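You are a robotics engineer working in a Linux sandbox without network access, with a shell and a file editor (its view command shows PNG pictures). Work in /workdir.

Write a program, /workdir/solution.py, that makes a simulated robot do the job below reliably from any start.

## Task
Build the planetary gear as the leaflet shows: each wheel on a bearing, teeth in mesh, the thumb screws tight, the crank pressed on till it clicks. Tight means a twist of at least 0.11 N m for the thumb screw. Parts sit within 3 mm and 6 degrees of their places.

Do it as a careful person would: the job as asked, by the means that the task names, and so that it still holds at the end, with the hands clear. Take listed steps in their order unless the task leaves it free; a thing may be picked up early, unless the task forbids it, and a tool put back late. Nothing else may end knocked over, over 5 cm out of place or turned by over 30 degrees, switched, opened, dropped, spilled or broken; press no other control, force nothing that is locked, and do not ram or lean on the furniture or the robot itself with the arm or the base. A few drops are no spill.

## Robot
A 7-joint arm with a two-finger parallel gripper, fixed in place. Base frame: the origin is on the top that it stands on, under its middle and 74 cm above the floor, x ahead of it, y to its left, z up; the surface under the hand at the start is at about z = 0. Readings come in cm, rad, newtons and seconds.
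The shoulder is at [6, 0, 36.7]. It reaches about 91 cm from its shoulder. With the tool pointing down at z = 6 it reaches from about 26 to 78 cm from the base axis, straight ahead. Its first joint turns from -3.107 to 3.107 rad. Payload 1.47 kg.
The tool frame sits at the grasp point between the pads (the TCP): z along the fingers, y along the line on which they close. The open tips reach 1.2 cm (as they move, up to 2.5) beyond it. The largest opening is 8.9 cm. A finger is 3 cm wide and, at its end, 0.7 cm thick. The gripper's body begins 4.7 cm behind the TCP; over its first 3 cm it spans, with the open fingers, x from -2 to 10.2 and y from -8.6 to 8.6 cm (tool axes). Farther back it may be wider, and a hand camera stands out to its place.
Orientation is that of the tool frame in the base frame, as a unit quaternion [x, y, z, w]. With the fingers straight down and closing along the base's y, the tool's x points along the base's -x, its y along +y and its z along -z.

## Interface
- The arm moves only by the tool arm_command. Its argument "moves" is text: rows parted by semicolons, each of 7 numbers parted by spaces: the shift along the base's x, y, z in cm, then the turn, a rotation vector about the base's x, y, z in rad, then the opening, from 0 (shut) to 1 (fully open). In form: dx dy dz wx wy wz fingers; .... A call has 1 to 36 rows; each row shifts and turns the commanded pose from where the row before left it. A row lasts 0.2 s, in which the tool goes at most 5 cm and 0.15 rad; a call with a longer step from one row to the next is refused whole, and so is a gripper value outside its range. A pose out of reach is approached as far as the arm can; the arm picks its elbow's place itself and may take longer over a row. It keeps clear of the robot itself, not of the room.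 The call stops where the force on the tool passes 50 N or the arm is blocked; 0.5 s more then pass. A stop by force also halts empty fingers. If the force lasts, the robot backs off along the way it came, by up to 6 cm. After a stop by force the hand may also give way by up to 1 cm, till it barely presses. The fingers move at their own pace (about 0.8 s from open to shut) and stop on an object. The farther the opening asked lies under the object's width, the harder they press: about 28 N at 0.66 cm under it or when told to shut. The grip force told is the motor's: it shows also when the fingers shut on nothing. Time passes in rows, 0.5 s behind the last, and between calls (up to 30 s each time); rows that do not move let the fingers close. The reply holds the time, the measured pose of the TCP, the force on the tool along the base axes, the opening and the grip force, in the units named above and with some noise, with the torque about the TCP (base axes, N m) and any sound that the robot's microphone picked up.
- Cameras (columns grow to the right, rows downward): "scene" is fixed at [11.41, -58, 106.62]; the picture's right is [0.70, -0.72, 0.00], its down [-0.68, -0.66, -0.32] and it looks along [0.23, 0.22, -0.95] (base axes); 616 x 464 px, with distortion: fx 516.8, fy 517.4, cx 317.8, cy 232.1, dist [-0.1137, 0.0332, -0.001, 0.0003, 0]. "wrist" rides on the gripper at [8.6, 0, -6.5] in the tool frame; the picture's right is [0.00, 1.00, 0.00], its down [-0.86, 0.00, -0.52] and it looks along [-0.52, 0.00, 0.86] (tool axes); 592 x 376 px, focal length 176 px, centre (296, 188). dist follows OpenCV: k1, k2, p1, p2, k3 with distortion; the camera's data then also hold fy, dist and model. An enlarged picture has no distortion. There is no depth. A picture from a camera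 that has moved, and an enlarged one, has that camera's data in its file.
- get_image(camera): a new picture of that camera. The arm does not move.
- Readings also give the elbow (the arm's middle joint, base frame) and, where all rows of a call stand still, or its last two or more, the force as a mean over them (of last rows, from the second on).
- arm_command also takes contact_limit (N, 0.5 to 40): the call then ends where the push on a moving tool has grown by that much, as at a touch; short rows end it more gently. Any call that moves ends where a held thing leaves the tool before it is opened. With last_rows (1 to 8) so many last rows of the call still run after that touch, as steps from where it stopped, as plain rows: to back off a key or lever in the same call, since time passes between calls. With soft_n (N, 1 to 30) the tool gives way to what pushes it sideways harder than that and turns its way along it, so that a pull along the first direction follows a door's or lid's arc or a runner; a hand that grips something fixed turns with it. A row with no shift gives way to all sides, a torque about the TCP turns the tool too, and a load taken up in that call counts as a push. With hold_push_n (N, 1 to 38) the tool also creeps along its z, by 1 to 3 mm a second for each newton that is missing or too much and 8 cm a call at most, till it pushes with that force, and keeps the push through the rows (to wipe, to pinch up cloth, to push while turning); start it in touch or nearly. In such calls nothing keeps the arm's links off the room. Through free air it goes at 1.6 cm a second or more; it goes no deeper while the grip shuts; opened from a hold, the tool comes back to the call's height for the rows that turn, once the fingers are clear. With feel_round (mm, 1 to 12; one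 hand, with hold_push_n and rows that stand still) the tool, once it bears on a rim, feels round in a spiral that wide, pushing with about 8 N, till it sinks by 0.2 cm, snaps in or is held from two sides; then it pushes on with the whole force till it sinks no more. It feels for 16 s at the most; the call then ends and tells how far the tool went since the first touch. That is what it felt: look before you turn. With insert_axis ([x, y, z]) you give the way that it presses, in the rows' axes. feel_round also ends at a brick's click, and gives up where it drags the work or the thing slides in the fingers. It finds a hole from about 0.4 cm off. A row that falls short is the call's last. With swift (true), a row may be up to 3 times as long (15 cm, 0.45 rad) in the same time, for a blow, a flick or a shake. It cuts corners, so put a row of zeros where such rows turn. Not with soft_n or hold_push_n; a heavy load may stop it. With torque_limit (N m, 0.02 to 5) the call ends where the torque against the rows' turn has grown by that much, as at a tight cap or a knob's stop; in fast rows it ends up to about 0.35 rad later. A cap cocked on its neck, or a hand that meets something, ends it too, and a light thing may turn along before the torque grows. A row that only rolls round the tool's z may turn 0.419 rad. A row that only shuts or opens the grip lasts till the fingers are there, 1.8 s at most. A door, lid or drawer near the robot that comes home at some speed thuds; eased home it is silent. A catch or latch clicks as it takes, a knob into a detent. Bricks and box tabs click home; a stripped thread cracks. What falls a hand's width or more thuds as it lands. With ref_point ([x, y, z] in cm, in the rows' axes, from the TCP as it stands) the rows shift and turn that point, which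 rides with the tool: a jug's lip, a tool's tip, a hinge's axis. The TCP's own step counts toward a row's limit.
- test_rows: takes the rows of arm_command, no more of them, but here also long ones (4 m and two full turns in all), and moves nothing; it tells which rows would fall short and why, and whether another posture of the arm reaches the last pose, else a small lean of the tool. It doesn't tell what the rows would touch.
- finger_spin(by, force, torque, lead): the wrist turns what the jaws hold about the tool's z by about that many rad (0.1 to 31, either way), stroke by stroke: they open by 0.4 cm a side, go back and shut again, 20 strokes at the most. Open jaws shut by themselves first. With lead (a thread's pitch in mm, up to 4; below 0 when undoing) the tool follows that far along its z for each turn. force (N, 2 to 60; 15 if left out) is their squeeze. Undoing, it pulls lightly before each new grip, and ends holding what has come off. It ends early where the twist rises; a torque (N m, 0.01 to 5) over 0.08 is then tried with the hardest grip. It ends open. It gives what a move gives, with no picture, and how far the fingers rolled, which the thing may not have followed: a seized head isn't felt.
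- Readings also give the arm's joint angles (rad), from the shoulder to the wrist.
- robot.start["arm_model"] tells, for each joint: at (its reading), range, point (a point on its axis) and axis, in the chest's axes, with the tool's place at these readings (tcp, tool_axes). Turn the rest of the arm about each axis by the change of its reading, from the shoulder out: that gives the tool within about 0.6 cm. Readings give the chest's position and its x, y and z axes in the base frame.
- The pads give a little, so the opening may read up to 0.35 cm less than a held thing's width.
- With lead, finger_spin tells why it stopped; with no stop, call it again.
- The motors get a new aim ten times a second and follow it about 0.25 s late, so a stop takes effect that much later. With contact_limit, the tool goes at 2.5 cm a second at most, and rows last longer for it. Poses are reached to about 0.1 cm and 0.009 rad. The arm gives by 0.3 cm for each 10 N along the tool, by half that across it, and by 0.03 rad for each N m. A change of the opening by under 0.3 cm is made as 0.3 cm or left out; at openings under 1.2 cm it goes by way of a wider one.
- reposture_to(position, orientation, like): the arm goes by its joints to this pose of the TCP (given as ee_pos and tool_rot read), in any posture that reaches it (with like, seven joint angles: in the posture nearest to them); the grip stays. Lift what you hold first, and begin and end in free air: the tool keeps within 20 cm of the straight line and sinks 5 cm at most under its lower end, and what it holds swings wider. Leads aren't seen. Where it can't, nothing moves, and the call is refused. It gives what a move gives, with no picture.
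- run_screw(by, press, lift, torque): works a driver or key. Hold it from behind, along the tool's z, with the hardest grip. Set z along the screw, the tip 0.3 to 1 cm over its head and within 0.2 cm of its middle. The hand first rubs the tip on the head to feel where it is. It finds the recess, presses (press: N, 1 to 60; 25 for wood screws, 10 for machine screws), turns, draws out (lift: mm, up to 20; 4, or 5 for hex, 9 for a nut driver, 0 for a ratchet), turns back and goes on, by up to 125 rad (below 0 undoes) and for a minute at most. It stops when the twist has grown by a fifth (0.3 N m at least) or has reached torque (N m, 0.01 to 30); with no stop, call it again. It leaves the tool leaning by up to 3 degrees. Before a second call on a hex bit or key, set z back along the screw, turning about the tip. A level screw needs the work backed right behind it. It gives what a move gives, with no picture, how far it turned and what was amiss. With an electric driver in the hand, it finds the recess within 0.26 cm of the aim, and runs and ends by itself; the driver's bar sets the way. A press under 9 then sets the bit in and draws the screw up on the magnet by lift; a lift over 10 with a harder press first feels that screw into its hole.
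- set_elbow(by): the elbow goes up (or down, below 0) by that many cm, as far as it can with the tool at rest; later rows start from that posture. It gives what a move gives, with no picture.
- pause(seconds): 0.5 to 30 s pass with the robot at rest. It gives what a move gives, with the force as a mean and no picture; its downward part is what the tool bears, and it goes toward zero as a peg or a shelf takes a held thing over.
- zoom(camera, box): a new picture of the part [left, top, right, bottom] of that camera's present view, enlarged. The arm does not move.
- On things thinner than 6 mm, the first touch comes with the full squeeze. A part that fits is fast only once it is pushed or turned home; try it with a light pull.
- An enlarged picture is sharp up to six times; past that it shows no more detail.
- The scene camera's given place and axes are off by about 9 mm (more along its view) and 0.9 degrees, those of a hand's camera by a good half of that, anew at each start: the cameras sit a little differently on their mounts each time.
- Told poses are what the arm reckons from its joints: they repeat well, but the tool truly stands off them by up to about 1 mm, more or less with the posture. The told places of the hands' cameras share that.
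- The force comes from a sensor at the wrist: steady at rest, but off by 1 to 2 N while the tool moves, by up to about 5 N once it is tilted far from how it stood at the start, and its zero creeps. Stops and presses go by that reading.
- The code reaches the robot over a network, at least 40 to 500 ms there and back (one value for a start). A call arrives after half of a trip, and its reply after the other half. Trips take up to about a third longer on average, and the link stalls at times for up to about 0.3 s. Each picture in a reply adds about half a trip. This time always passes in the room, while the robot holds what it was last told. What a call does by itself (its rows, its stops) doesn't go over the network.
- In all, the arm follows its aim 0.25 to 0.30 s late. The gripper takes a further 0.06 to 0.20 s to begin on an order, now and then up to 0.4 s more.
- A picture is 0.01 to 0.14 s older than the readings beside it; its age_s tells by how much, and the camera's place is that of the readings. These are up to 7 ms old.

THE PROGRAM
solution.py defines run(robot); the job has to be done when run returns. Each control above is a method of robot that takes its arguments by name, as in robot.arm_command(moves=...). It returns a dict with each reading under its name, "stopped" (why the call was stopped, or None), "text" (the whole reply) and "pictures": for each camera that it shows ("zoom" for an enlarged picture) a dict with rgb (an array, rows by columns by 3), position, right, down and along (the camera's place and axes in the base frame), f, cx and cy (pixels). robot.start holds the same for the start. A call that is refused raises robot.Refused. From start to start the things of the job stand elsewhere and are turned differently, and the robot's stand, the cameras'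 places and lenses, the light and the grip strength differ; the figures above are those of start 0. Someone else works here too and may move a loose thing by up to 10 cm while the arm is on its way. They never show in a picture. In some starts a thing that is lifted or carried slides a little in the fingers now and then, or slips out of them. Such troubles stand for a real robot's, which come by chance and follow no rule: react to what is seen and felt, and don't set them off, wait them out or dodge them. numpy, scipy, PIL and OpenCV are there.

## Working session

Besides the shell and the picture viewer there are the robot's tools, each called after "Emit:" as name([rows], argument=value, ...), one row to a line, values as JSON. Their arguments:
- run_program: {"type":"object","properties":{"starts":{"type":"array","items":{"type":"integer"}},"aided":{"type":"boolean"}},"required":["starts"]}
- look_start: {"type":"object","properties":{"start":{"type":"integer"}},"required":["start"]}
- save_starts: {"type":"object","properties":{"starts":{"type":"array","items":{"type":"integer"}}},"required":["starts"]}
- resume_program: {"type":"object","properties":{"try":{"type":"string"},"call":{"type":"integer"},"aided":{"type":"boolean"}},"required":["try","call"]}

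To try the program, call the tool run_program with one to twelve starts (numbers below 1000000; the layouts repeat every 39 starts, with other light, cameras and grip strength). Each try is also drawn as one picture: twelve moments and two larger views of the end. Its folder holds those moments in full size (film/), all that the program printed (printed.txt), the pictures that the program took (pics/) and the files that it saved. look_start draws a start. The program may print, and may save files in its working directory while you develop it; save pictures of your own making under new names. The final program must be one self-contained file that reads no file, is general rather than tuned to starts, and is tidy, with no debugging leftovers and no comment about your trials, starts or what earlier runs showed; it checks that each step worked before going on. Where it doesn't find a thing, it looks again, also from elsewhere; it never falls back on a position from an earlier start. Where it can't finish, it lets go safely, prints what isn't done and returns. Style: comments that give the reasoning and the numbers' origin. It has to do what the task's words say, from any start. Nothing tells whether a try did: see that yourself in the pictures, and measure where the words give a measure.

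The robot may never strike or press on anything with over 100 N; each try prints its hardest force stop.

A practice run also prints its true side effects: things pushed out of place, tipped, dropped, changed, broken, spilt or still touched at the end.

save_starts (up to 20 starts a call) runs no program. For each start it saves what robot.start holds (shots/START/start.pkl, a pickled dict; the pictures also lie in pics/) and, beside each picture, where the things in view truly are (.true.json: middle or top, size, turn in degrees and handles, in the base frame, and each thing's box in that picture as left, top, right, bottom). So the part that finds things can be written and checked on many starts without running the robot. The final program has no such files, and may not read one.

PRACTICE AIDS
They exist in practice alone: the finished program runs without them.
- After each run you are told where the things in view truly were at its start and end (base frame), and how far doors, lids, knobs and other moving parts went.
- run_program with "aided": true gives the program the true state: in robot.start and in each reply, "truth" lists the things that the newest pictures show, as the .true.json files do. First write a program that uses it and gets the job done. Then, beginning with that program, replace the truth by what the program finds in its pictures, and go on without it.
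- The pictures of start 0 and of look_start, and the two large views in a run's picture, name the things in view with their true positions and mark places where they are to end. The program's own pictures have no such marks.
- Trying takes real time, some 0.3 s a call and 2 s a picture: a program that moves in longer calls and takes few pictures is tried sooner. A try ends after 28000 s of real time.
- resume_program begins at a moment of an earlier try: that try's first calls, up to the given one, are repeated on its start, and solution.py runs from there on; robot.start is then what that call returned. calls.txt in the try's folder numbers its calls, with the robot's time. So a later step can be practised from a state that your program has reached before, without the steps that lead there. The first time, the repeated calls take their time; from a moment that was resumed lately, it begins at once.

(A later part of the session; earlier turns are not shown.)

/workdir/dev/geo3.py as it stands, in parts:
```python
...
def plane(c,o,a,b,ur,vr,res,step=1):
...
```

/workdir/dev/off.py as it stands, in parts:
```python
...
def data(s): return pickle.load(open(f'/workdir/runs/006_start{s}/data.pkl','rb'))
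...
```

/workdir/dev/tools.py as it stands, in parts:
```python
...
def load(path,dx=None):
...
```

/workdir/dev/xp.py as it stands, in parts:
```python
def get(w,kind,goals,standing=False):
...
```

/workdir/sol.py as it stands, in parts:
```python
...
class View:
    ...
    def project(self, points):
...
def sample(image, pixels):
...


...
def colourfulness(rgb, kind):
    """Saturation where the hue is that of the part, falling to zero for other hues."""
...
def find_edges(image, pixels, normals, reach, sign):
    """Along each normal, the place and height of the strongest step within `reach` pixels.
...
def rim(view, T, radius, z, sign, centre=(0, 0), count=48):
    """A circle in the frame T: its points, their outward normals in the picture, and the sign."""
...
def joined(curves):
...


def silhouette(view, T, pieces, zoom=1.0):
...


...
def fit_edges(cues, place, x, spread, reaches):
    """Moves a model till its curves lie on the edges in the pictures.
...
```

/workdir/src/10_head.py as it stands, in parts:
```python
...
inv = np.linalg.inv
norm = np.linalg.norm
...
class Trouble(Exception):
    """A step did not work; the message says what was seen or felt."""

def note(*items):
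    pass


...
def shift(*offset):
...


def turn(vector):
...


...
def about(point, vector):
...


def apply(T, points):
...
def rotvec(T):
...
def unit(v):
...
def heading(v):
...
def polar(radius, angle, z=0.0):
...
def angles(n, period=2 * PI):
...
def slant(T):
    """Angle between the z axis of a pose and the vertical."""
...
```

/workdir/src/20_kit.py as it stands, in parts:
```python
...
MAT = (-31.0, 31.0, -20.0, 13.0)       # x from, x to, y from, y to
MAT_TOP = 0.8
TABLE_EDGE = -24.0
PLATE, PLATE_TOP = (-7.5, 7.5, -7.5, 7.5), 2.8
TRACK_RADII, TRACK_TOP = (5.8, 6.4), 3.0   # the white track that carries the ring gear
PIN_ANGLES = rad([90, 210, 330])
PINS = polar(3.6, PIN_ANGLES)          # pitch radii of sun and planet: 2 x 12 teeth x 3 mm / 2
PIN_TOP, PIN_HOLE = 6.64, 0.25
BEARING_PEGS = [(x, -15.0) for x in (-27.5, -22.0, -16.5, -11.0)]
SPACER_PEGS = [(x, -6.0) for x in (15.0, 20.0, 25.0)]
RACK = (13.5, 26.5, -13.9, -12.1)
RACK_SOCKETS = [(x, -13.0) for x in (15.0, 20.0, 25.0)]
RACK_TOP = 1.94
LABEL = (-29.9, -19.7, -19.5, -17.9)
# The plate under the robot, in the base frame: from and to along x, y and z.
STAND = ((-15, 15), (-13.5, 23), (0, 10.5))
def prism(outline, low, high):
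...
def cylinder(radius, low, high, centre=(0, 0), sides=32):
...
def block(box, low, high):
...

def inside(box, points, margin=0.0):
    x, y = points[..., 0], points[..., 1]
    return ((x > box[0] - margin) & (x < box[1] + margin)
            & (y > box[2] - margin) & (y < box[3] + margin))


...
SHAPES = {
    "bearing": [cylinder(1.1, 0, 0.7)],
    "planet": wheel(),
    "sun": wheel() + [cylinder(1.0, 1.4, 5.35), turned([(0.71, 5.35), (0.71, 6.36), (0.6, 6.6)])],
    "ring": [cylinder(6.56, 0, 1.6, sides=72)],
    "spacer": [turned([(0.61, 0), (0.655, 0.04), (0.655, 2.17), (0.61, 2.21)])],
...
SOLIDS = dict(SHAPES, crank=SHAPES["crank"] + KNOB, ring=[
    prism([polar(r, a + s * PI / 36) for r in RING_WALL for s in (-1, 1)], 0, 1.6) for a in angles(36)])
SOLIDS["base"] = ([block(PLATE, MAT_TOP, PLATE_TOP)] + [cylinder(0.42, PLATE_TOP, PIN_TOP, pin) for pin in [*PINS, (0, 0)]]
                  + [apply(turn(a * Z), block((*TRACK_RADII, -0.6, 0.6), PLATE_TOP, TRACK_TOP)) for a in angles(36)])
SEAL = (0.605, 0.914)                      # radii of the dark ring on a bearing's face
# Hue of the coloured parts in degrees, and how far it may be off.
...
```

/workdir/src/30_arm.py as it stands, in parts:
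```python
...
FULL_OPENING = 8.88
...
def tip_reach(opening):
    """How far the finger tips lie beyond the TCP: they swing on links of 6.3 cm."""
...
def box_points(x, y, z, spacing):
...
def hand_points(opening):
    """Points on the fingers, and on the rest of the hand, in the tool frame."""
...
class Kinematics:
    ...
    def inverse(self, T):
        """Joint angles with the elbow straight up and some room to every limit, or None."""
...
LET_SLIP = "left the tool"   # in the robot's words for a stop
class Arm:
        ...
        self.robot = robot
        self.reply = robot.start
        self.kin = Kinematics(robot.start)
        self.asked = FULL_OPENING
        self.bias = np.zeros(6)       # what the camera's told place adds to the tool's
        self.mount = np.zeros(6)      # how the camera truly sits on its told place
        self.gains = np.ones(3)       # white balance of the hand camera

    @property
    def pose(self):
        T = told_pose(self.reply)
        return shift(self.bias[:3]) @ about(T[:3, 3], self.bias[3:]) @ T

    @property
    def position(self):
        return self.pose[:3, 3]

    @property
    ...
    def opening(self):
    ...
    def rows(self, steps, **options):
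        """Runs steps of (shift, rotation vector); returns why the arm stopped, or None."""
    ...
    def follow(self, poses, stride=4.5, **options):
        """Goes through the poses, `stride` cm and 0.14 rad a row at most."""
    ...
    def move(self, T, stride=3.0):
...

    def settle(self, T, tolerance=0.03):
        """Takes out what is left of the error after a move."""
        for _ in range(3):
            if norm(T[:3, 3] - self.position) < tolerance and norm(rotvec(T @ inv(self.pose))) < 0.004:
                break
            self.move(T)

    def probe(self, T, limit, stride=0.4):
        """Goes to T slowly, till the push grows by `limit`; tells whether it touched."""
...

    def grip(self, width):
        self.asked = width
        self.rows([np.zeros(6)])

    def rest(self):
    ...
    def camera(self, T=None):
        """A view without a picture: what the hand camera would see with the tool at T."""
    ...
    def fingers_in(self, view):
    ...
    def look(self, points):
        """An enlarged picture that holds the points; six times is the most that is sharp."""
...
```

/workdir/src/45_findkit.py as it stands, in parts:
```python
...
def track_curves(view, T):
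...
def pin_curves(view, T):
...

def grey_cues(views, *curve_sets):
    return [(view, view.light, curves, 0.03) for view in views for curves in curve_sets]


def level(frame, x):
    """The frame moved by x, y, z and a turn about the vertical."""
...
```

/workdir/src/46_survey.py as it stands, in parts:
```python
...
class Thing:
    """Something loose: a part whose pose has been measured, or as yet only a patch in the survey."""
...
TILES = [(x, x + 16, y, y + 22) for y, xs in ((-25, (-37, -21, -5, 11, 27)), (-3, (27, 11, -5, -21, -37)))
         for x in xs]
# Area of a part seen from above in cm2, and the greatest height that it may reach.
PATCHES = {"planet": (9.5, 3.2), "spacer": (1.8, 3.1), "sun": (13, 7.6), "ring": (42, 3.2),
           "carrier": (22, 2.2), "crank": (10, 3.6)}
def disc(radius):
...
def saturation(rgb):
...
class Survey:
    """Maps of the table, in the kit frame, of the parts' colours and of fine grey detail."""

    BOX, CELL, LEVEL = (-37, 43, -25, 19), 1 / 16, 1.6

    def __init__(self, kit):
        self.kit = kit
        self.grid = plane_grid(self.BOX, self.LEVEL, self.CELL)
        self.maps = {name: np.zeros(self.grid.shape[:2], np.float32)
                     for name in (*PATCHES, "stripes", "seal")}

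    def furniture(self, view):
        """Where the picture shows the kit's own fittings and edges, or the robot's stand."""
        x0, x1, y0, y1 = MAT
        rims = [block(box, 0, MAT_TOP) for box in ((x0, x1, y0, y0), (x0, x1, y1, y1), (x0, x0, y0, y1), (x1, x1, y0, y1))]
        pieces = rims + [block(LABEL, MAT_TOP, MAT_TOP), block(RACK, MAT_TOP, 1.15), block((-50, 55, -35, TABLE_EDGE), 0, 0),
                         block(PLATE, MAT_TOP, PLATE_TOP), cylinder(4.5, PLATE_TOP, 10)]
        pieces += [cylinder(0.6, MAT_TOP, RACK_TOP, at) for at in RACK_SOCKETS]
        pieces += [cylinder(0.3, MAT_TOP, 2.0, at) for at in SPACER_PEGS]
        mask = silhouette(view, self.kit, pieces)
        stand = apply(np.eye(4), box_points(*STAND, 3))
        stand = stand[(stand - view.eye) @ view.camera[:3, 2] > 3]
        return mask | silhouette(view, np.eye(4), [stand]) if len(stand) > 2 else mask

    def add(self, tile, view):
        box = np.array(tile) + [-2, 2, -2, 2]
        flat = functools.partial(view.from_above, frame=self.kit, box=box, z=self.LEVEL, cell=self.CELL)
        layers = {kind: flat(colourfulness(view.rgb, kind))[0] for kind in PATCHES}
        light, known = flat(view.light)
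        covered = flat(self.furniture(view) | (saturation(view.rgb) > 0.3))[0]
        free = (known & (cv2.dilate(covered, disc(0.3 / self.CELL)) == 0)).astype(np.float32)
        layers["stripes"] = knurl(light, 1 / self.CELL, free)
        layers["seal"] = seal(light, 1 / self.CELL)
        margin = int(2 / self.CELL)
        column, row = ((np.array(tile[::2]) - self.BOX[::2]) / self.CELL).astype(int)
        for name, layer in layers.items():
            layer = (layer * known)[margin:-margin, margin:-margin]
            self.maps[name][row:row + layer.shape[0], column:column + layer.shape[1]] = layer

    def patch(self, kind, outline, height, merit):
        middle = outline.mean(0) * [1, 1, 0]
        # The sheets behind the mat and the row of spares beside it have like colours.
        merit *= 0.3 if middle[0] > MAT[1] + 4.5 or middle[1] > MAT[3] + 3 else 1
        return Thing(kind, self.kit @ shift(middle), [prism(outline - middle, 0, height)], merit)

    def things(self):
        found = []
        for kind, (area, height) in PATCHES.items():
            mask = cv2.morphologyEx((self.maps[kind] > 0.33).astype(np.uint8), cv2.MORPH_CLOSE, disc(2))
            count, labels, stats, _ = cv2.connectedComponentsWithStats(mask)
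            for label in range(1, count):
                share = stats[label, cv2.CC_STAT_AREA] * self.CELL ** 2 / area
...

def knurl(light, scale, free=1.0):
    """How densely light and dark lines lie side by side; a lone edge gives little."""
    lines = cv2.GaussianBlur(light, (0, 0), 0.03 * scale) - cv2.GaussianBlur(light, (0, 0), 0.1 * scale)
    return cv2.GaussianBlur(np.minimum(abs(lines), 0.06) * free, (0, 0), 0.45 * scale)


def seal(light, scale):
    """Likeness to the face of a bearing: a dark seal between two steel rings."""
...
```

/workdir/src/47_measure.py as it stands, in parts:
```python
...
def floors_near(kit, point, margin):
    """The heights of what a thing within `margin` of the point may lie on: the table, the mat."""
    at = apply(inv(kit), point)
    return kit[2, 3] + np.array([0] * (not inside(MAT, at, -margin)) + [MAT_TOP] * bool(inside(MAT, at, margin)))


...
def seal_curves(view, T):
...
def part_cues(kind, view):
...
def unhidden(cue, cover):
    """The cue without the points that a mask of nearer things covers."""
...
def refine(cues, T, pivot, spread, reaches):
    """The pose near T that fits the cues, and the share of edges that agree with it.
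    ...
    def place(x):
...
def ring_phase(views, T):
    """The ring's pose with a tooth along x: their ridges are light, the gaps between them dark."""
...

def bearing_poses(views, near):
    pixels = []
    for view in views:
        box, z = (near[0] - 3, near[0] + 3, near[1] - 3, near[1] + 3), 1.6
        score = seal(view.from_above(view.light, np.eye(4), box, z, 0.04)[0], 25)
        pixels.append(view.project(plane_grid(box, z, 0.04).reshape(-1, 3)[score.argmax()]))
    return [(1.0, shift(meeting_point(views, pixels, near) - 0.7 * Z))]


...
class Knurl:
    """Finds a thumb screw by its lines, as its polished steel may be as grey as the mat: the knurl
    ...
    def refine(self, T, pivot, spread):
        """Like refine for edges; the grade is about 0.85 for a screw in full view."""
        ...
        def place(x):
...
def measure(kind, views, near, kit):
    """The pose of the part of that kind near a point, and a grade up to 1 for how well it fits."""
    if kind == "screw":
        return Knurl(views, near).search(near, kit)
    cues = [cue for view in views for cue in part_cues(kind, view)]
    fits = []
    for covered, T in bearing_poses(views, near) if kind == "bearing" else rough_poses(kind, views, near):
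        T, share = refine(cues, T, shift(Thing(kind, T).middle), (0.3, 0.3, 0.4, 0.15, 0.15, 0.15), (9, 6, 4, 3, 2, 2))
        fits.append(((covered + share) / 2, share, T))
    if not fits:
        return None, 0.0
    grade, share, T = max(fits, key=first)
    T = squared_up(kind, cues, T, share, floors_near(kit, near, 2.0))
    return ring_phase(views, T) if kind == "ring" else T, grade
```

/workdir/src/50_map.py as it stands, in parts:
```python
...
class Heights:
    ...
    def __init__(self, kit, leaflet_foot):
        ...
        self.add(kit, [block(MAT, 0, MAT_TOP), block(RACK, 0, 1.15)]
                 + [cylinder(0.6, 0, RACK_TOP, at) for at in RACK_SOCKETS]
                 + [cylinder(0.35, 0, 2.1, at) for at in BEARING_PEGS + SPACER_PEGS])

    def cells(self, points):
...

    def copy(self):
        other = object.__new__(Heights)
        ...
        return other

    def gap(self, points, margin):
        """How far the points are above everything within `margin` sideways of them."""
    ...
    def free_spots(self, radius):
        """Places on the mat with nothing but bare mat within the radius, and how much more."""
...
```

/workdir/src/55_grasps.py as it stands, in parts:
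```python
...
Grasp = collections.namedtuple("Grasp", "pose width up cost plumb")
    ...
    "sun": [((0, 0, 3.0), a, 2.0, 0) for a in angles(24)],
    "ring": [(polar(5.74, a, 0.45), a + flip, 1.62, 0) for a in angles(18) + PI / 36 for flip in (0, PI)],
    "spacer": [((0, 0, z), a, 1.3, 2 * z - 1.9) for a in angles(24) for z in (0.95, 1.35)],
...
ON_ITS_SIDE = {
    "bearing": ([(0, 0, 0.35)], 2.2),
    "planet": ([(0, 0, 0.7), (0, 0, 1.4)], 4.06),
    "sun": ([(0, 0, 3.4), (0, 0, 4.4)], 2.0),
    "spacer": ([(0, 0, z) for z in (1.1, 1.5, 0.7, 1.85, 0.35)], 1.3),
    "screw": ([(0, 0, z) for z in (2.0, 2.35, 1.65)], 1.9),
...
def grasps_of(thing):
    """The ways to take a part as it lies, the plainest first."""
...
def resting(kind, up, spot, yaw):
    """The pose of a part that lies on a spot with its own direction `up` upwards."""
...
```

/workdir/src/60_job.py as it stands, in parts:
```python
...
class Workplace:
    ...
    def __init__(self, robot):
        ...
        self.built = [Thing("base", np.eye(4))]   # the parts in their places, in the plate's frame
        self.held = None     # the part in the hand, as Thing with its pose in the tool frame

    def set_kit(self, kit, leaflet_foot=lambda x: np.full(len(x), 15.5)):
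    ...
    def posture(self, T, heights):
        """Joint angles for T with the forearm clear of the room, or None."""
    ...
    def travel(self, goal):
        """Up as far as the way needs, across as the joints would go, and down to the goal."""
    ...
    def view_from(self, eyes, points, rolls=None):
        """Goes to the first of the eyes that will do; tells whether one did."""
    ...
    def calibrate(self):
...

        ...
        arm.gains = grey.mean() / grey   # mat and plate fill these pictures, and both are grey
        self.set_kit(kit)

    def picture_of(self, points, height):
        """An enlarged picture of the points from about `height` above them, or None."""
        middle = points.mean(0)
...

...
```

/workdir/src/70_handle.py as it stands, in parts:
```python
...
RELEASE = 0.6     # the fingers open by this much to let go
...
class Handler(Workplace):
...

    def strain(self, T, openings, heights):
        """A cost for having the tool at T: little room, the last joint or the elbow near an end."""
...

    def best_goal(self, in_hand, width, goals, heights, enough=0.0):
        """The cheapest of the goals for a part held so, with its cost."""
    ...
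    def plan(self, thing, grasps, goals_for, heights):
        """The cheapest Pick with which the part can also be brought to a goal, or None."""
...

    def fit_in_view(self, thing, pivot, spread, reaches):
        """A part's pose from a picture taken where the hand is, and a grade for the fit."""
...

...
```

Emit:
resume_program(try="007_start3", call=48, aided=false)

```text
start 3: the program ran to its end; ended at 294 s after 104 calls; force stops 0; side effects: sg bearing3 is still touched; picture: runs/012_start3/film.png
truly, at the start (base frame, cm): skate bearing middle [21.0, -22.2, 1.8], turned 0.0 degrees; skate bearing middle [26.5, -22.2, 1.8], turned 0.0 degrees; skate bearing middle [32.0, -22.2, 1.8], turned 0.0 degrees; skate bearing middle [37.5, -22.2, 1.8], turned 0.0 degrees; planet gear middle [21.7, -15.2, 1.5], turned 0.0 degrees; brass spacer middle [67.0, -22.9, 1.9], turned -33.0 degrees; planet gear middle [33.2, -28.7, 1.2], turned -101.0 degrees; brass spacer middle [75.2, -10.3, 1.9], turned 32.0 degrees; planet gear middle [47.1, 4.5, 1.5], turned -169.0 degrees; brass spacer middle [74.4, -28.0, 1.1], turned 102.0 degrees; sun gear middle [49.0, -21.3, 4.1], turned -23.0 degrees; ring gear middle [29.0, -3.2, 1.6], turned 0.0 degrees; carrier bridge middle [67.0, -2.8, 1.2], turned 0.0 degrees; thumb screw middle [69.2, -11.1, 1.7], turned 46.0 degrees; thumb screw middle [70.6, 4.3, 1.7], turned 177.0 degrees; thumb screw middle [59.3, 0.9, 1.7], turned -98.0 degrees
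truly, at the end (base frame, cm): skate bearing middle [21.0, -22.2, 1.8], turned 0.0 degrees; skate bearing middle [26.5, -22.2, 1.8], turned 0.0 degrees; skate bearing middle [47.6, -3.2, 9.6], turned 4.0 degrees; skate bearing middle [37.5, -22.2, 1.8], turned 0.0 degrees; planet gear middle [21.7, -15.2, 1.5], turned 0.0 degrees; brass spacer middle [67.0, -22.9, 1.9], turned -33.0 degrees; planet gear middle [33.2, -28.7, 1.2], turned -101.0 degrees; brass spacer middle [75.2, -10.3, 1.9], turned 32.0 degrees; planet gear middle [47.1, 4.5, 1.5], turned -169.0 degrees; brass spacer middle [74.4, -28.0, 1.1], turned 102.0 degrees; sun gear middle [49.0, -21.3, 4.1], turned -23.0 degrees; ring gear middle [29.0, -3.2, 1.6], turned 0.0 degrees; carrier bridge middle [67.0, -2.8, 1.2], turned 0.0 degrees; thumb screw middle [69.2, -11.1, 1.7], turned 46.0 degrees; thumb screw middle [70.6, 4.3, 1.7], turned 177.0 degrees; thumb screw middle [59.3, 0.9, 1.7], turned -98.0 degrees
```

```bash
cd /workdir; grep "^#" runs/012_start3/log.txt | grep -v -E "examine|plan |goal|picked" | cut -c3-700
```

```text
fit 1 bearing 0.958 [-0.028  0.029  0.     0.     0.     0.   ]
fit 2 bearing 0.915 [-0.042 -0.049 -0.069  0.    -0.007 -0.002]
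locate 3 [ 0.002 -0.019  0.003  0.001] 0.976
probe (0, 0) [0.02  0.095 3.436] [-0.2 -0.3  0. ]
feel 2 10 [0.034 0.062 3.276] [-2.9  3.5  7.9] 17.3
 't: 140.5\nee_pos: [48.48, -3.61, 8.8]\ntool_rot: [0.924, -0.38' " about the tool's z of: [3.142, -4.538]\nthe tool went since the first touch: [0.01, 0.0, -0.16]\nchest position: [0.0, 0.01, 36.7]\nchest axes: [[1.0, 0.0, 0.0001], [0.0, 1.0, 0.0], [-0.0001, 0.0, 1.0]]" None ['stopped', 'text', 't', 'ee_pos', 'tool_rot', 'contact_force', 'mean force', 'wrist_torque', 'opening', 'gripper_force', 'joint angles', 'elbow', "joints allow a turn about the tool's z of", 'the tool went since the first touch', 'chest position', 'chest axes', 'pictures']
up [0.024 0.062 3.276] [ 1.4  3.4 -2.1]
fit 4 bearing 0.917 [ 0.03   0.036  0.029  0.    -0.001 -0.   ]
locate 5 [-0.066 -0.032 -0.004  0.006] 0.964
probe (0.15, 0) [0.188 0.037 3.501] [-0.3 -0.1  0.5]
feel 2 10 [-0.022  0.115  3.091] [-1.9 -4.8  8.8] 17.3
 't: 166.0\nee_pos: [48.34, -3.51, 8.64]\ntool_rot: [0.927, -0.3' "ut the tool's z of: [3.142, -4.538]\nthe tool went since the first touch: [-0.28, 0.08, -0.39]\nchest position: [-0.01, 0.01, 36.7]\nchest axes: [[1.0, 0.0, 0.0001], [0.0, 1.0, 0.0], [-0.0001, 0.0, 1.0]]" None 
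up [-0.02   0.113  3.101] [ 1.8 -3.5 -0.7]
fit 6 bearing 0.958 [ 0.005  0.028 -0.008 -0.     0.007  0.001]
locate 7 [-0.131  0.18  -0.003  0.018] 0.976
probe (0, 0.15) [0.049 0.154 3.492] [0.  0.2 0.2]
feel 3 10 [-0.038  0.09   3.162] [ 4.2 -4.1  6.4] 17.3
 't: 191.6\nee_pos: [48.11, -3.34, 8.7]\ntool_rot: [0.925, -0.38' "out the tool's z of: [3.142, -4.538]\nthe tool went since the first touch: [-0.12, -0.03, -0.32]\nchest position: [0.0, 0.01, 36.7]\nchest axes: [[1.0, 0.0, 0.0001], [0.0, 1.0, 0.0], [-0.0001, 0.0, 1.0]]" None 
up [-0.112  0.116  3.152] [ 5.7 -4.5 -1.4]
fit 8 bearing 0.917 [-0.027  0.014 -0.009  0.     0.011  0.   ]
locate 9 [-0.231  0.227 -0.011  0.021] 0.78
probe (-0.2, 0) [-0.21  -0.018  3.462] [-0.2  0.   0.4]
feel 3 6 [-0.129  0.059  3.293] [ 0.  -0.2  0. ] 9.1
 't: 208.9\nee_pos: [47.79, -3.17, 8.81]\ntool_rot: [0.933, -0.3' 'tion: [0.0, 0.01, 36.7]\nchest axes: [[1.0, 0.0, 0.0], [0.0, 1.0, 0.0], [0.0, 0.0, 1.0]]\nstopped in row 2: it sank and bears again, or is held from two sides; the commanded pose is now the measured one' stopped in row 2: it sank and bears again, or is held from two sides; the commanded pose is now the measured one 
up [-0.147  0.084  3.742] [-0.2  0.3 -0.1]
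fit 10 bearing 0.927 [-0.01  -0.007 -0.054  0.    -0.002 -0.   ]
locate 11 [-0.012  0.015  0.011  0.015] 0.956
probe (0, -0.2) [ 0.065 -0.147  3.495] [ 0.1 -0.1  0.2]
feel 2 14 [-0.053  0.061  3.075] [-2.8 -0.3  7.9] 17.6
 't: 234.7\nee_pos: [47.8, -3.2, 8.55]\ntool_rot: [0.934, -0.357' "bout the tool's z of: [3.142, -4.538]\nthe tool went since the first touch: [-0.14, 0.19, -0.43]\nchest position: [0.0, 0.01, 36.7]\nchest axes: [[1.0, 0.0, 0.0001], [0.0, 1.0, 0.0], [-0.0001, 0.0, 1.0]]" None 
up [-0.048  0.059  3.075] [ 1.5 -0.4 -2.4]
fit 12 bearing 0.948 [ 0.03  -0.005 -0.002 -0.    -0.006 -0.   ]
locate 13 [-0.005  0.003 -0.001  0.004] 0.96
probe (0.1, 0.1) [0.087 0.046 3.459] [ 0.1 -0.1  0.7]
feel 1.5 10 [-0.053  0.075  3.049] [-2.2 -1.2 11.1] 17.3
 't: 260.3\nee_pos: [47.72, -3.13, 8.52]\ntool_rot: [0.933, -0.3' "ut the tool's z of: [3.142, -4.538]\nthe tool went since the first touch: [-0.24, 0.04, -0.41]\nchest position: [-0.01, 0.01, 36.7]\nchest axes: [[1.0, 0.0, 0.0002], [0.0, 1.0, 0.0], [-0.0002, 0.0, 1.0]]" None 
up [-0.065  0.071  3.049] [ 3.  -2.5 -1. ]
fit 14 bearing 0.917 [-0.033 -0.011 -0.059 -0.001  0.009  0.   ]
locate 15 [-0.155  0.172 -0.001  0.019] 0.968
probe (-0.1, -0.1) [-0.195 -0.102  3.44 ] [-0.4  0.1  0.6]
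load [-0.129 -0.094  3.45 ] [0.2 0.1 4. ]
circle 0.1 [-0.145 -0.117  3.45 ] [-1.2  1.1  5.1]
circle 0.2 [-0.123  0.007  3.36 ] [1.2 2.5 1.8]
up [-0.264 -0.124  3.66 ] [-0.1  0.  -0.1]
fit 16 bearing 0.958 [ 0.002  0.016 -0.036 -0.     0.002 -0.   ]
locate 17 [-0.005 -0.027  0.004  0.005] 0.972
probe (0.1, -0.1) [ 0.139 -0.05   3.472] [0.  0.  0.8]
load [ 0.093 -0.061  3.472] [0.2 0.2 4.3]
circle 0.1 [ 0.049 -0.059  3.472] [-0.3  1.4  4.8]
circle 0.2 [-0.084  0.036  3.362] [-3.3  2.   5.2]
up [-0.017 -0.061  3.652] [ 0.2  0.  -0.1]
fit 18 bearing 0.914 [ 0.007 -0.045 -0.031 -0.    -0.011  0.   ]
locate 19 [0.011 0.018 0.021 0.001] 0.936
```

```bash
cd /workdir && python3 - <<'EOF'
def sub(p,a,b):
    s=open(p).read(); assert a in s,(p,a); open(p,'w').write(s.replace(a,b,1))
# ---- kit
sub('src/20_kit.py','''PIN_TOP, PIN_HOLE = 6.64, 0.25
''','''PIN_TOP, PIN_HOLE = 6.64, 0.25
CENTRE_PIN_TOP = 6.1
COLLAR_TOP = 3.05                      # the bearings rest on a collar round each pin
''')
sub('src/20_kit.py','''RACK_TOP = 1.94
''','''RACK_TOP, RACK_HOLE, RACK_BOSS = 1.94, 0.27, 0.6
''')
sub('src/20_kit.py','''SOLIDS["base"] = ([block(PLATE, MAT_TOP, PLATE_TOP)] + [cylinder(0.42, PLATE_TOP, PIN_TOP, pin) for pin in [*PINS, (0, 0)]]
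                  + [apply(turn(a * Z), block((*TRACK_RADII, -0.6, 0.6), PLATE_TOP, TRACK_TOP)) for a in angles(36)])
''','''SOLIDS["base"] = ([block(PLATE, MAT_TOP, PLATE_TOP), cylinder(0.42, PLATE_TOP, CENTRE_PIN_TOP)]
                  + [cylinder(0.42, PLATE_TOP, PIN_TOP, pin) for pin in PINS]
                  + [apply(turn(a * Z), block((*TRACK_RADII, -0.6, 0.6), PLATE_TOP, TRACK_TOP)) for a in angles(36)])
PLANET_BORE, PLANET_POCKET = 0.73, 1.1     # radii of the hole in its top and in its underside
''')
sub('src/20_kit.py','''def inside(box''','''def edges_of(box, low, high):
    x0, x1, y0, y1 = box
    return [block(side, low, high) for side in ((x0, x1, y0, y0), (x0, x1, y1, y1), (x0, x0, y0, y1), (x1, x1, y0, y1))]


def inside(box''')
# ---- survey
s=open('src/46_survey.py').read()
a=s.index('    def furniture(self, view):'); b=s.index('def knurl(light')
s=s[:a]+'''    def furniture(self, view):
        """Where the picture shows the mat's own fittings and edges, or the robot's stand."""
        pieces = edges_of(MAT, 0, MAT_TOP) + [block(LABEL, MAT_TOP, MAT_TOP), block(RACK, MAT_TOP, 1.15),
                                              block((-50, 55, -35, TABLE_EDGE), 0, 0)]
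        pieces += [cylinder(RACK_BOSS, MAT_TOP, RACK_TOP, at) for at in RACK_SOCKETS]
        pieces += [cylinder(0.3, MAT_TOP, 2.0, at) for at in SPACER_PEGS]
        mask = silhouette(view, self.kit, pieces)
        stand = box_points(*STAND, 3)
        stand = stand[(stand - view.eye) @ view.camera[:3, 2] > 3]
        return mask | silhouette(view, np.eye(4), [stand]) if len(stand) > 2 else mask

    def add(self, tile, view, base, built):
        """Enters a tile, leaving out the base plate's edges and pins and the parts built on it."""
        box = np.array(tile) + [-2, 2, -2, 2]
        flat = functools.partial(view.from_above, frame=self.kit, box=box, z=self.LEVEL, cell=self.CELL)
        gear = silhouette(view, base, edges_of(PLATE, MAT_TOP, PLATE_TOP) + SOLIDS["base"][1:])
        parts = np.zeros_like(gear)
        for part in built:
            parts |= silhouette(view, base @ part.pose, part.solid)
        loose, free = (cv2.dilate(flat(mask)[0], disc(0.3 / self.CELL)) == 0
                       for mask in (parts, parts | gear | self.furniture(view) | (saturation(view.rgb) > 0.3)))
        light, known = flat(view.light)
        layers = {kind: flat(colourfulness(view.rgb, kind))[0] for kind in PATCHES}
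        layers["stripes"] = knurl(light, 1 / self.CELL, (known & free).astype(np.float32))
        layers["seal"] = seal(light, 1 / self.CELL)
        margin = int(2 / self.CELL)
        column, row = ((np.array(tile[::2]) - self.BOX[::2]) / self.CELL).astype(int)
        for name, layer in layers.items():
            layer = (layer * (known & loose))[margin:-margin, margin:-margin]
            self.maps[name][row:row + layer.shape[0], column:column + layer.shape[1]] = layer

    def patch(self, kind, outline, height, merit):
        middle = outline.mean(0) * [1, 1, 0]
        if middle[0] > MAT[1] + 4.5 or middle[1] > MAT[3] + 3:
            # The sheets behind the mat and the row of spares beside it have like colours.
            merit, height = 0.2 * min(merit, 1), min(height, 3.0)
        elif kind == "crank":   # its black knob may stick out to either side
            outline = (outline[:, None] + polar(2.8, angles(8))).reshape(-1, 3)
        return Thing(kind, self.kit @ shift(middle), [prism(outline - middle, 0, height)], merit)

    def things(self):
        found = []
        for kind, (area, height) in PATCHES.items():
            mask = cv2.morphologyEx((self.maps[kind] > 0.33).astype(np.uint8), cv2.MORPH_CLOSE, disc(2))
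            count, labels, stats, _ = cv2.connectedComponentsWithStats(mask)
            for label in range(1, count):
                share = stats[label, cv2.CC_STAT_AREA] * self.CELL ** 2 / area
                if (share > 0.3 or share * area > 3) and (kind != "spacer" or share < 2.7):
                    points = self.grid[labels == label].astype(np.float32)
                    hull = points[cv2.convexHull(points[:, :2].copy(), returnPoints=False).ravel()]
                    found.append(self.patch(kind, hull, height, min(share, 1 / share)))
        taken = np.zeros(self.grid.shape[:2], bool)
        for kind, name, least in (("bearing", "seal", 0.57), ("screw", "stripes", 0.021)):
            score = self.maps[name]
            peaks = np.argwhere((score == cv2.dilate(score, np.ones((15, 15)))) & (score > least))
            for row, column in sorted(peaks, key=lambda at: -score[tuple(at)])[:12]:
                if not taken[row, column]:
                    at = self.grid[row, column]
                    taken |= norm(self.grid - at, axis=-1) < 1.8
                    found.append(self.patch(kind, at + polar(1.25, angles(12)), 2.8, score[row, column] / least))
        return found


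'''+s[b:]
s=s.replace('''    @property
    def middle(self):''','''    def distance(self, point):
        """How far a point lies outside the thing as seen from above; negative within it."""
        hull = cv2.convexHull(self.points[:, :2].astype(np.float32))
        return -cv2.pointPolygonTest(hull, (float(point[0]), float(point[1])), True)

    @property
    def middle(self):''')
s=s.replace('''# Area of a part seen''','''# The table beyond those, where a dropped part may roll to.
OUTER_TILES = [(x, x + 16, y, y + 22) for x in (-53, 43) for y in (-25, -3)]
# Area of a part seen''').replace("(-37, 43, -25, 19), 1 / 16","(-53, 59, -25, 19), 1 / 16")
open('src/46_survey.py','w').write(s)
# ---- measure
sub('src/47_measure.py','''    """The heights of what a thing within `margin` of the point may lie on: the table, the mat."""
    at = apply(inv(kit), point)
    return kit[2, 3] + np.array([0] * (not inside(MAT, at, -margin)) + [MAT_TOP] * bool(inside(MAT, at, margin)))
''','''    """The heights of what a thing within `margin` of the point may lie on: table, mat or plate."""
    at = apply(inv(kit), point)
    floors = {0.0: not inside(MAT, at, -margin), MAT_TOP: inside(MAT, at, margin), PLATE_TOP: inside(PLATE, at, margin + 1)}
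    return kit[2, 3] + np.array([height for height, there in floors.items() if there])
''')
sub('src/47_measure.py','''def bearing_poses(''','''def planet_way_up(views, T):
    """A planet's outline is the same from both faces; its underside has the wider hole."""
    def rim_contrast(S):
        total = 0
        for view in views:
            from_above = apply(inv(S), view.eye)[2] > 0.7
            points, normals, _ = rim(view, S, *((PLANET_BORE, 1.4) if from_above else (PLANET_POCKET, 0)), 0)
            total += find_edges(view.light, view.project(apply(S, points)), normals, 3, 0)[1].mean()
        return total

    return max(T, T @ about((0, 0, 0.7), PI * X), key=rim_contrast)


def bearing_poses(''')
sub('src/47_measure.py','''    return ring_phase(views, T) if kind == "ring" else T, grade''','''    if kind == "spacer" and T[2, 2] < -0.7:   # its ends are alike
        T = T @ about((0, 0, 1.105), PI * X)
    if kind in ("ring", "planet"):
        T = (ring_phase if kind == "ring" else planet_way_up)(views, T)
    return T, grade''')
# ---- map
sub('src/50_map.py','''    def copy(self):''','''    def clear(self, point, radius):
        cv2.circle(self.grid, tuple(int(round(v)) for v in self.cells(point)), int(radius / self.CELL), 0, -1)

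    def copy(self):''')
sub('src/50_map.py',"cylinder(0.6, 0, RACK_TOP, at)","cylinder(RACK_BOSS, 0, RACK_TOP, at)")
sub('src/55_grasps.py','''"ring": [(polar(5.74, a, 0.45), a + flip, 1.62, 0) for a in angles(18) + PI / 36 for flip in (0, PI)],''','''"ring": [(polar(5.74, a, z), a + flip, 1.62, z - 0.45) for a in angles(18) + PI / 36
             for flip in (0, PI) for z in (0.45, 0.85)],''')
# ---- arm
sub('src/30_arm.py','''    def settle(self, T, tolerance=0.03):
        """Takes out what is left of the error after a move."""
        for _ in range(3):
            if norm(T[:3, 3] - self.position) < tolerance and norm(rotvec(T @ inv(self.pose))) < 0.004:
                break
            self.move(T)
''','''    def settle(self, T):
        """Goes to T and takes out what is left of the error; the joints stick within 0.6 mm."""
        for _ in range(3):
            self.move(T)
            if norm(T[:3, 3] - self.position) < 0.07 and norm(rotvec(T @ inv(self.pose))) < 0.008:
                break
''')
sub('src/30_arm.py','''    def grip(self, width):
        self.asked = width
        self.rows([np.zeros(6)])
''','''    def lift(self, by, stride=1.5):
        self.move(shift(0, 0, by) @ self.pose, stride)

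    def grip(self, width):
        if width != self.asked:
            self.asked = width
            self.rows([np.zeros(6)])
''')
# ---- job
s=open('src/60_job.py').read()
a=s.index('    def picture_of(self')
s=s[:a]+'''    def picture_of(self, points, height, aside=np.zeros(3)):
        """An enlarged picture of the points from about `height` above them, or None."""
        middle = points.mean(0) + aside
        inward = unit((self.arm.kin.shoulder - middle) * [1, 1, 0])
        eyes = [middle + (height + up) * Z + back * inward
                for up, back in ((0, 0), (0, -4), (0, 4), (5, 0), (5, -7), (5, 7), (10, 0), (5, 14), (10, 24))]
        return self.arm.look(points) if self.view_from(eyes, points) else None

    def picture_beside(self, points):
        """A second picture from 7 cm aside, which gives the depth, or None."""
        eye, (x, y) = self.arm.camera().eye, self.arm.pose[:3, :2].T
        x = unit(x * [1, 1, 0])
        eyes = [eye + 7 * way + up * Z for up in (0, 5) for way in (x, y, -y, -x)]
        return self.arm.look(points) if self.view_from(eyes, points) else None

    def survey(self, tiles, aside=np.zeros(3)):
        """Looks over the tiles, and takes what is in them for patches yet to be measured."""
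        self.arm.grip(FULL_OPENING)
        for tile in tiles:
            view = self.picture_of(apply(self.kit, block(tile, 0, 2)), 27, aside)
            if view:
                self.maps.add(tile, view, self.base, self.built[1:])

        def seen(thing):
            return any(inside(tile, apply(inv(self.kit), thing.middle)) for tile in tiles)

        patches = [patch for patch in self.maps.things() if seen(patch)]
        for patch in patches:
            for kind, point in self.refuted:
                patch.merit *= 0.25 if kind == patch.kind and norm((patch.middle - point)[:2]) < 1.5 else 1
        self.things = [thing for thing in self.things if not seen(thing)] + patches
        note("survey", tiles, patches)

    def survey_round(self, point, radius):
        at = apply(inv(self.kit), point)
        self.survey([tile for tile in TILES if inside(tile, at, radius)])

    def examine(self, thing):
        """Measures a thing in two close views. Tells whether it is the part it was taken for."""
        size = np.ptp(np.vstack(SOLIDS[thing.kind]), axis=0)
        radius = max(*size[:2], 0.6 * size[2], 2.4) / 2 + (2.2 if thing.kind == "crank" else 1.2)
        near = thing.middle if thing.measured else np.r_[thing.middle[:2], floors_near(self.kit, thing.middle, 0).max() + 0.8]
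        around = near + np.vstack([polar(radius, angles(8)), [0.7 * size[2] * Z]])
        self.arm.grip(FULL_OPENING)
        views = [self.picture_of(around, max(15, 11 + 1.5 * radius))]
        views += [views[0] and self.picture_beside(around)]
        pose, grade = measure(thing.kind, views, near, self.kit) if all(views) else (None, 0)
        note("examine", thing.kind, grade, pose, thing, views)
        # True parts grade 0.75 or more; a doubtful patch has to do as well.
        thing.measured = grade > (0.62 if thing.merit > 0.3 else 0.74) and not any(
            part.kind == thing.kind and norm((self.base @ part.pose - pose)[:3, 3]) < 1 for part in self.built)
        if not thing.measured:
            thing.merit = 0
            self.refuted.append((thing.kind, near))
            return False
        thing.pose, thing.solid, thing.merit = pose, SOLIDS[thing.kind], 1.0

        def stands_for_it(other):
            if other.kind == thing.kind:
                return norm((other.middle - thing.middle)[:2]) < 0.4 * size[:2].max()
            return not other.measured and thing.kind != "ring" and thing.distance(other.middle) < 0.3

        self.things = [other for other in self.things if other is thing or not stands_for_it(other)]
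        return True


'''
s=s.replace('''        self.held = None ''','''        self.refuted = []    # kinds and places of patches that proved to be no such part
        self.held = None ''')
s=s.replace('''        self.set_kit(kit)

    def picture_of''','''        self.set_kit(kit)
        self.maps = Survey(kit)

    def picture_of''')
open('src/60_job.py','w').write(s)
# ---- handle
s=open('src/70_handle.py').read()
a=s.index('    def fit_in_view(self')
s=s[:a]+'''    def part_fitter(self, thing, margin=0.4):
        """Takes a picture where the hand is; returns a function that fits the part's pose to it."""
        points = thing.points
        view = self.arm.look(np.vstack([points.min(0) - margin, points.max(0) + margin, points]))
        cover = self.arm.fingers_in(view)
        knurl = thing.kind == "screw" and Knurl([view], thing.middle, [cover])
        cues = [unhidden(cue, cover) for cue in part_cues(thing.kind, view)]

        def fit(start, pivot, spread):
            if knurl:
                pose, grade = knurl.refine(start, pivot, spread)
            else:
                pose, grade = refine(cues, start, pivot, spread, (12, 8, 5, 3, 2))
            note("fit", thing.kind, grade, pose, thing.pose, pivot, view)
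            return ring_phase([view], pose) if thing.kind == "ring" else pose, grade

        return fit

    def pick(self, thing, pick):
        arm, grasp = self.arm, pick.grasp
        up = thing.pose[:3, :3] @ grasp.up
        tips = apply(grasp.pose, hand_points(round(grasp.width, 1))[0]) @ grasp.up
        depth = (np.vstack(SHAPES[thing.kind]) @ grasp.up).max() - tips.min()
        self.scene = thing.middle
        arm.grip(pick.opening)
        self.travel(shift((depth + 2.5) * up) @ thing.pose @ grasp.pose)
        pose, grade = self.part_fitter(thing)(thing.pose, shift(thing.middle), (0.15, 0.15, 1e-4, 1e-4, 1e-4, 0.04))
        if grade < 0.45 or norm(Thing(thing.kind, pose).middle - thing.middle) > 0.4:
            raise Trouble(f"the {thing.kind} is no longer where it was")
        thing.pose = pose
        T = pose @ grasp.pose
        arm.move(shift((depth + 0.4) * up) @ T)
        touched = arm.probe(T, 4)
        if touched and (arm.position - T[:3, 3]) @ up > 0.25:
            raise Trouble(f"the fingers met something above the {thing.kind}")
        if not touched and norm(arm.position - T[:3, 3]) > 0.1:
            arm.move(T)
        before = arm.pose
        arm.grip(0)
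        # The pads centre the part between them; the closing may also shake the arm a little.
        in_hand = inv(shift((arm.position - before[:3, 3]) * [0, 0, 1]) @ before) @ pose
        in_hand = shift(0, -(in_hand @ grasp.pose)[1, 3], 0) @ in_hand
        note("picked", thing.kind, arm.opening, in_hand, inv(grasp.pose))
        if not -0.4 < arm.opening - grasp.width < 0.25:
            arm.grip(pick.opening)
            raise Trouble(f"the fingers closed to {arm.opening:.1f} cm on the {thing.kind}")
        self.things.remove(thing)
        self.held, self.grasp = Thing(thing.kind, in_hand), grasp
        arm.move(shift(1.8 * up) @ arm.pose, 0.75)

    def holding(self):
        return self.held is not None and self.arm.opening > 0.6 * self.grasp.width

    def check_hold(self):
        """Measures where the part sits between the pads: it can slide and swing in their plane."""
        arm = self.arm
        if not self.holding():
            raise Trouble(f"the {self.held.kind} has slipped out of the fingers")
        thing = Thing(self.held.kind, arm.pose @ self.held.pose)
        closing = arm.pose[:3, 1]
        pivot = shift(apply(arm.pose, (0, 0, tip_reach(self.grasp.width) - 0.5)))
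        pivot[:3, :3] = np.stack([unit(np.cross(closing, Z)), closing, unit(Z - closing * closing[2])], 1)
        fit = self.part_fitter(thing, 0.8)
        free = (0.1, 0.03, 0.15, 0.005, 0.03, 0.02)
        pose, grade = fit(thing.pose, pivot, free)
        for drop, swung in itertools.product((0.2, 0.45, 0.7, 1.0), (0, 0.15, -0.15)):
            if grade > 0.62:
                break
            start = pivot @ shift(0, 0, -drop) @ turn(swung * Y) @ inv(pivot) @ thing.pose
            pose, grade = max((pose, grade), fit(start, pivot, free), key=lambda found: found[1])
        if grade < 0.45:
            raise Trouble(f"the {thing.kind} has shifted in the fingers past measuring")
        # One picture tells the depth only to a millimetre, so less than that is no sideways slide.
        aside = (inv(pivot) @ pose @ inv(thing.pose) @ pivot)[0, 3]
        if abs(aside) < 0.12:
            pose, _ = fit(shift(-aside * pivot[:3, 0]) @ pose, pivot, (0.015,) + free[1:])
        self.held.pose = inv(arm.pose) @ pose

    def carry(self, goals, hover):
        """Brings the held part above the best of the goals, and returns that goal."""
        cost, goal = self.best_goal(self.held.pose, self.grasp.width, goals, self.heights())
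        if goal is None:
            raise Trouble(f"there is no room to put the {self.held.kind} down as it is held")
        note("goal", cost)
        self.travel(shift(0, 0, hover) @ goal @ inv(self.held.pose))
        self.check_hold()
        return goal

    def let_go(self):
        """Opens the fingers a little; returns the part as it was left."""
        thing = Thing(self.held.kind, self.arm.pose @ self.held.pose)
        self.arm.grip(self.grasp.width + RELEASE)
        self.held, self.scene = None, thing.middle
        return thing

    def set_down(self, goal):
        """Lowers the held part from above the goal till it touches, and leaves it there."""
        T = goal @ inv(self.held.pose)
        self.arm.move(shift(0, 0, 1.2) @ T)
        self.arm.probe(shift(0, 0, -0.6) @ T, 2.5, 0.3)
        self.things.append(self.let_go())
        self.arm.lift(3.5)


'''
s=s.replace('''    def strain(self''','''    grasp = None    # by which the held part was taken
    scene = None    # where a part was last handled, and so where to look if it is lost

    def strain(self''')
open('src/70_handle.py','w').write(s)
EOF
cat > src/72_fetch.py <<'EOF'
# ---------------------------------------------------------------- fetching a part the right way up

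class Fetcher(Handler):
    """Finds a part and ends up holding it from above, turning it over on the way if need be."""

    def find(self, kind, passed_over=()):
        """A measured part of that kind. If none is known, the table is searched again tile by tile,
        at last from the sides too, which shows what the gear hides."""
        here = apply(inv(self.kit), self.arm.position if self.scene is None else self.scene)
        nearest = sorted(TILES, key=lambda tile: norm(np.reshape(tile, (2, 2)).mean(1) - here[:2]))
        looks = [(tile, np.zeros(3)) for tile in nearest + OUTER_TILES]
        looks += [(tile, self.kit[:3, :3] @ aside) for aside in ((7, 4, -4), (-7, -4, -4)) for tile in nearest]
        while True:
            least = 0.3 if len(looks) > 2 * len(TILES) else 0.02
            known = [t for t in self.things if t.kind == kind and t.merit > least and t not in passed_over]
            if known:
                thing = max(known, key=lambda t: (t.measured, t.merit))
                likely = thing.merit > 0.5
                if self.examine(thing):
                    return thing
                if likely:   # it may have been moved, by 10 cm at most
                    self.survey_round(thing.middle, 10)
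            elif looks and not passed_over:
                tile, aside = looks.pop(0)
                self.survey([tile], aside)
            else:
                return None

    def neighbours(self, thing, reach):
        points = thing.points[::4]
        gaps = [(min(map(other.distance, points[cv2.convexHull(points[:, :2].astype(np.float32), returnPoints=False).ravel()])), other)
                for other in self.things if other is not thing]
        return [other for gap, other in sorted(gaps, key=first) if gap < reach]

    def measure_neighbours(self, thing, reach):
        for other in self.neighbours(thing, reach):
            if other in self.things and not other.measured and other.merit > 0.3:
                self.examine(other)

    def spots_for(self, kind, near, heights):
        """A few places on the mat that are clear all round and in easy reach."""
        radius = np.ptp(np.vstack(SOLIDS[kind]), axis=0).max() / 2 + 0.8
        spots, spare = heights.free_spots(radius)
        reach = norm((spots - self.arm.kin.shoulder)[:, :2], axis=1)
        costs = 0.03 * norm(spots - near, axis=1) - np.minimum(spare, 4) + 0.15 * np.maximum(abs(reach - 48) - 9, 0)
        # What rolls off the mat's edge there would fall from the table.
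        costs += 0.5 * np.maximum(MAT[2] + 7 - apply(inv(self.kit), spots)[:, 1], 0)
        chosen = []
        for spot in spots[np.argsort(costs)]:
            if len(chosen) < 4 and all(norm(spot - other) > 7 for other in chosen):
                chosen.append(spot)
        return chosen

    def sockets(self, heights):
        """Poses for a screw in those sockets of the rack that are free."""
        tops = [self.kit @ shift(*at, RACK_TOP) for at in RACK_SOCKETS]
        return [top @ shift(0, 0, -RACK_DEPTH) for top in tops if heights.gap(top[None, :3, 3], 1.0) > -0.1]

    def ways_to_move(self, thing, heights):
        """Functions that give the goals for a grasp: standing the part up first, else laying it where
        that will be easy, with its top end towards the robot."""
        kind, spots = thing.kind, self.spots_for(thing.kind, thing.middle, heights)

        def standing(grasp):
            if kind == "screw":
                return [socket @ turn(a * Z) for socket in self.sockets(heights) for a in angles(16)]
            ends = (Z, -Z) if kind in ("spacer", "bearing") else (Z,)
            return [resting(kind, up, spot, a) for spot in spots for up in ends for a in angles(12)]

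        def lying(grasp):
            across = unit(np.cross(Z, grasp.pose[:3, 1]))
            goals = []
            for spot, up in itertools.product(spots, (across, -across) if abs(grasp.up[2]) > 0.7 else (grasp.up,)):
                home = heading(self.arm.kin.shoulder - spot) - heading(resting(kind, up, spot, 0)[:3, 2])
                goals += [resting(kind, up, spot, home + a) for a in (0, 0.5, -0.5, 1.0, -1.0)]
            return goals

        return [standing, lying] if kind in ON_ITS_SIDE and thing.pose[2, 2] < 0.7 else [standing]

    def move_part(self, thing):
        """Sets a part down elsewhere, better placed for taking. Tells whether there was a way."""
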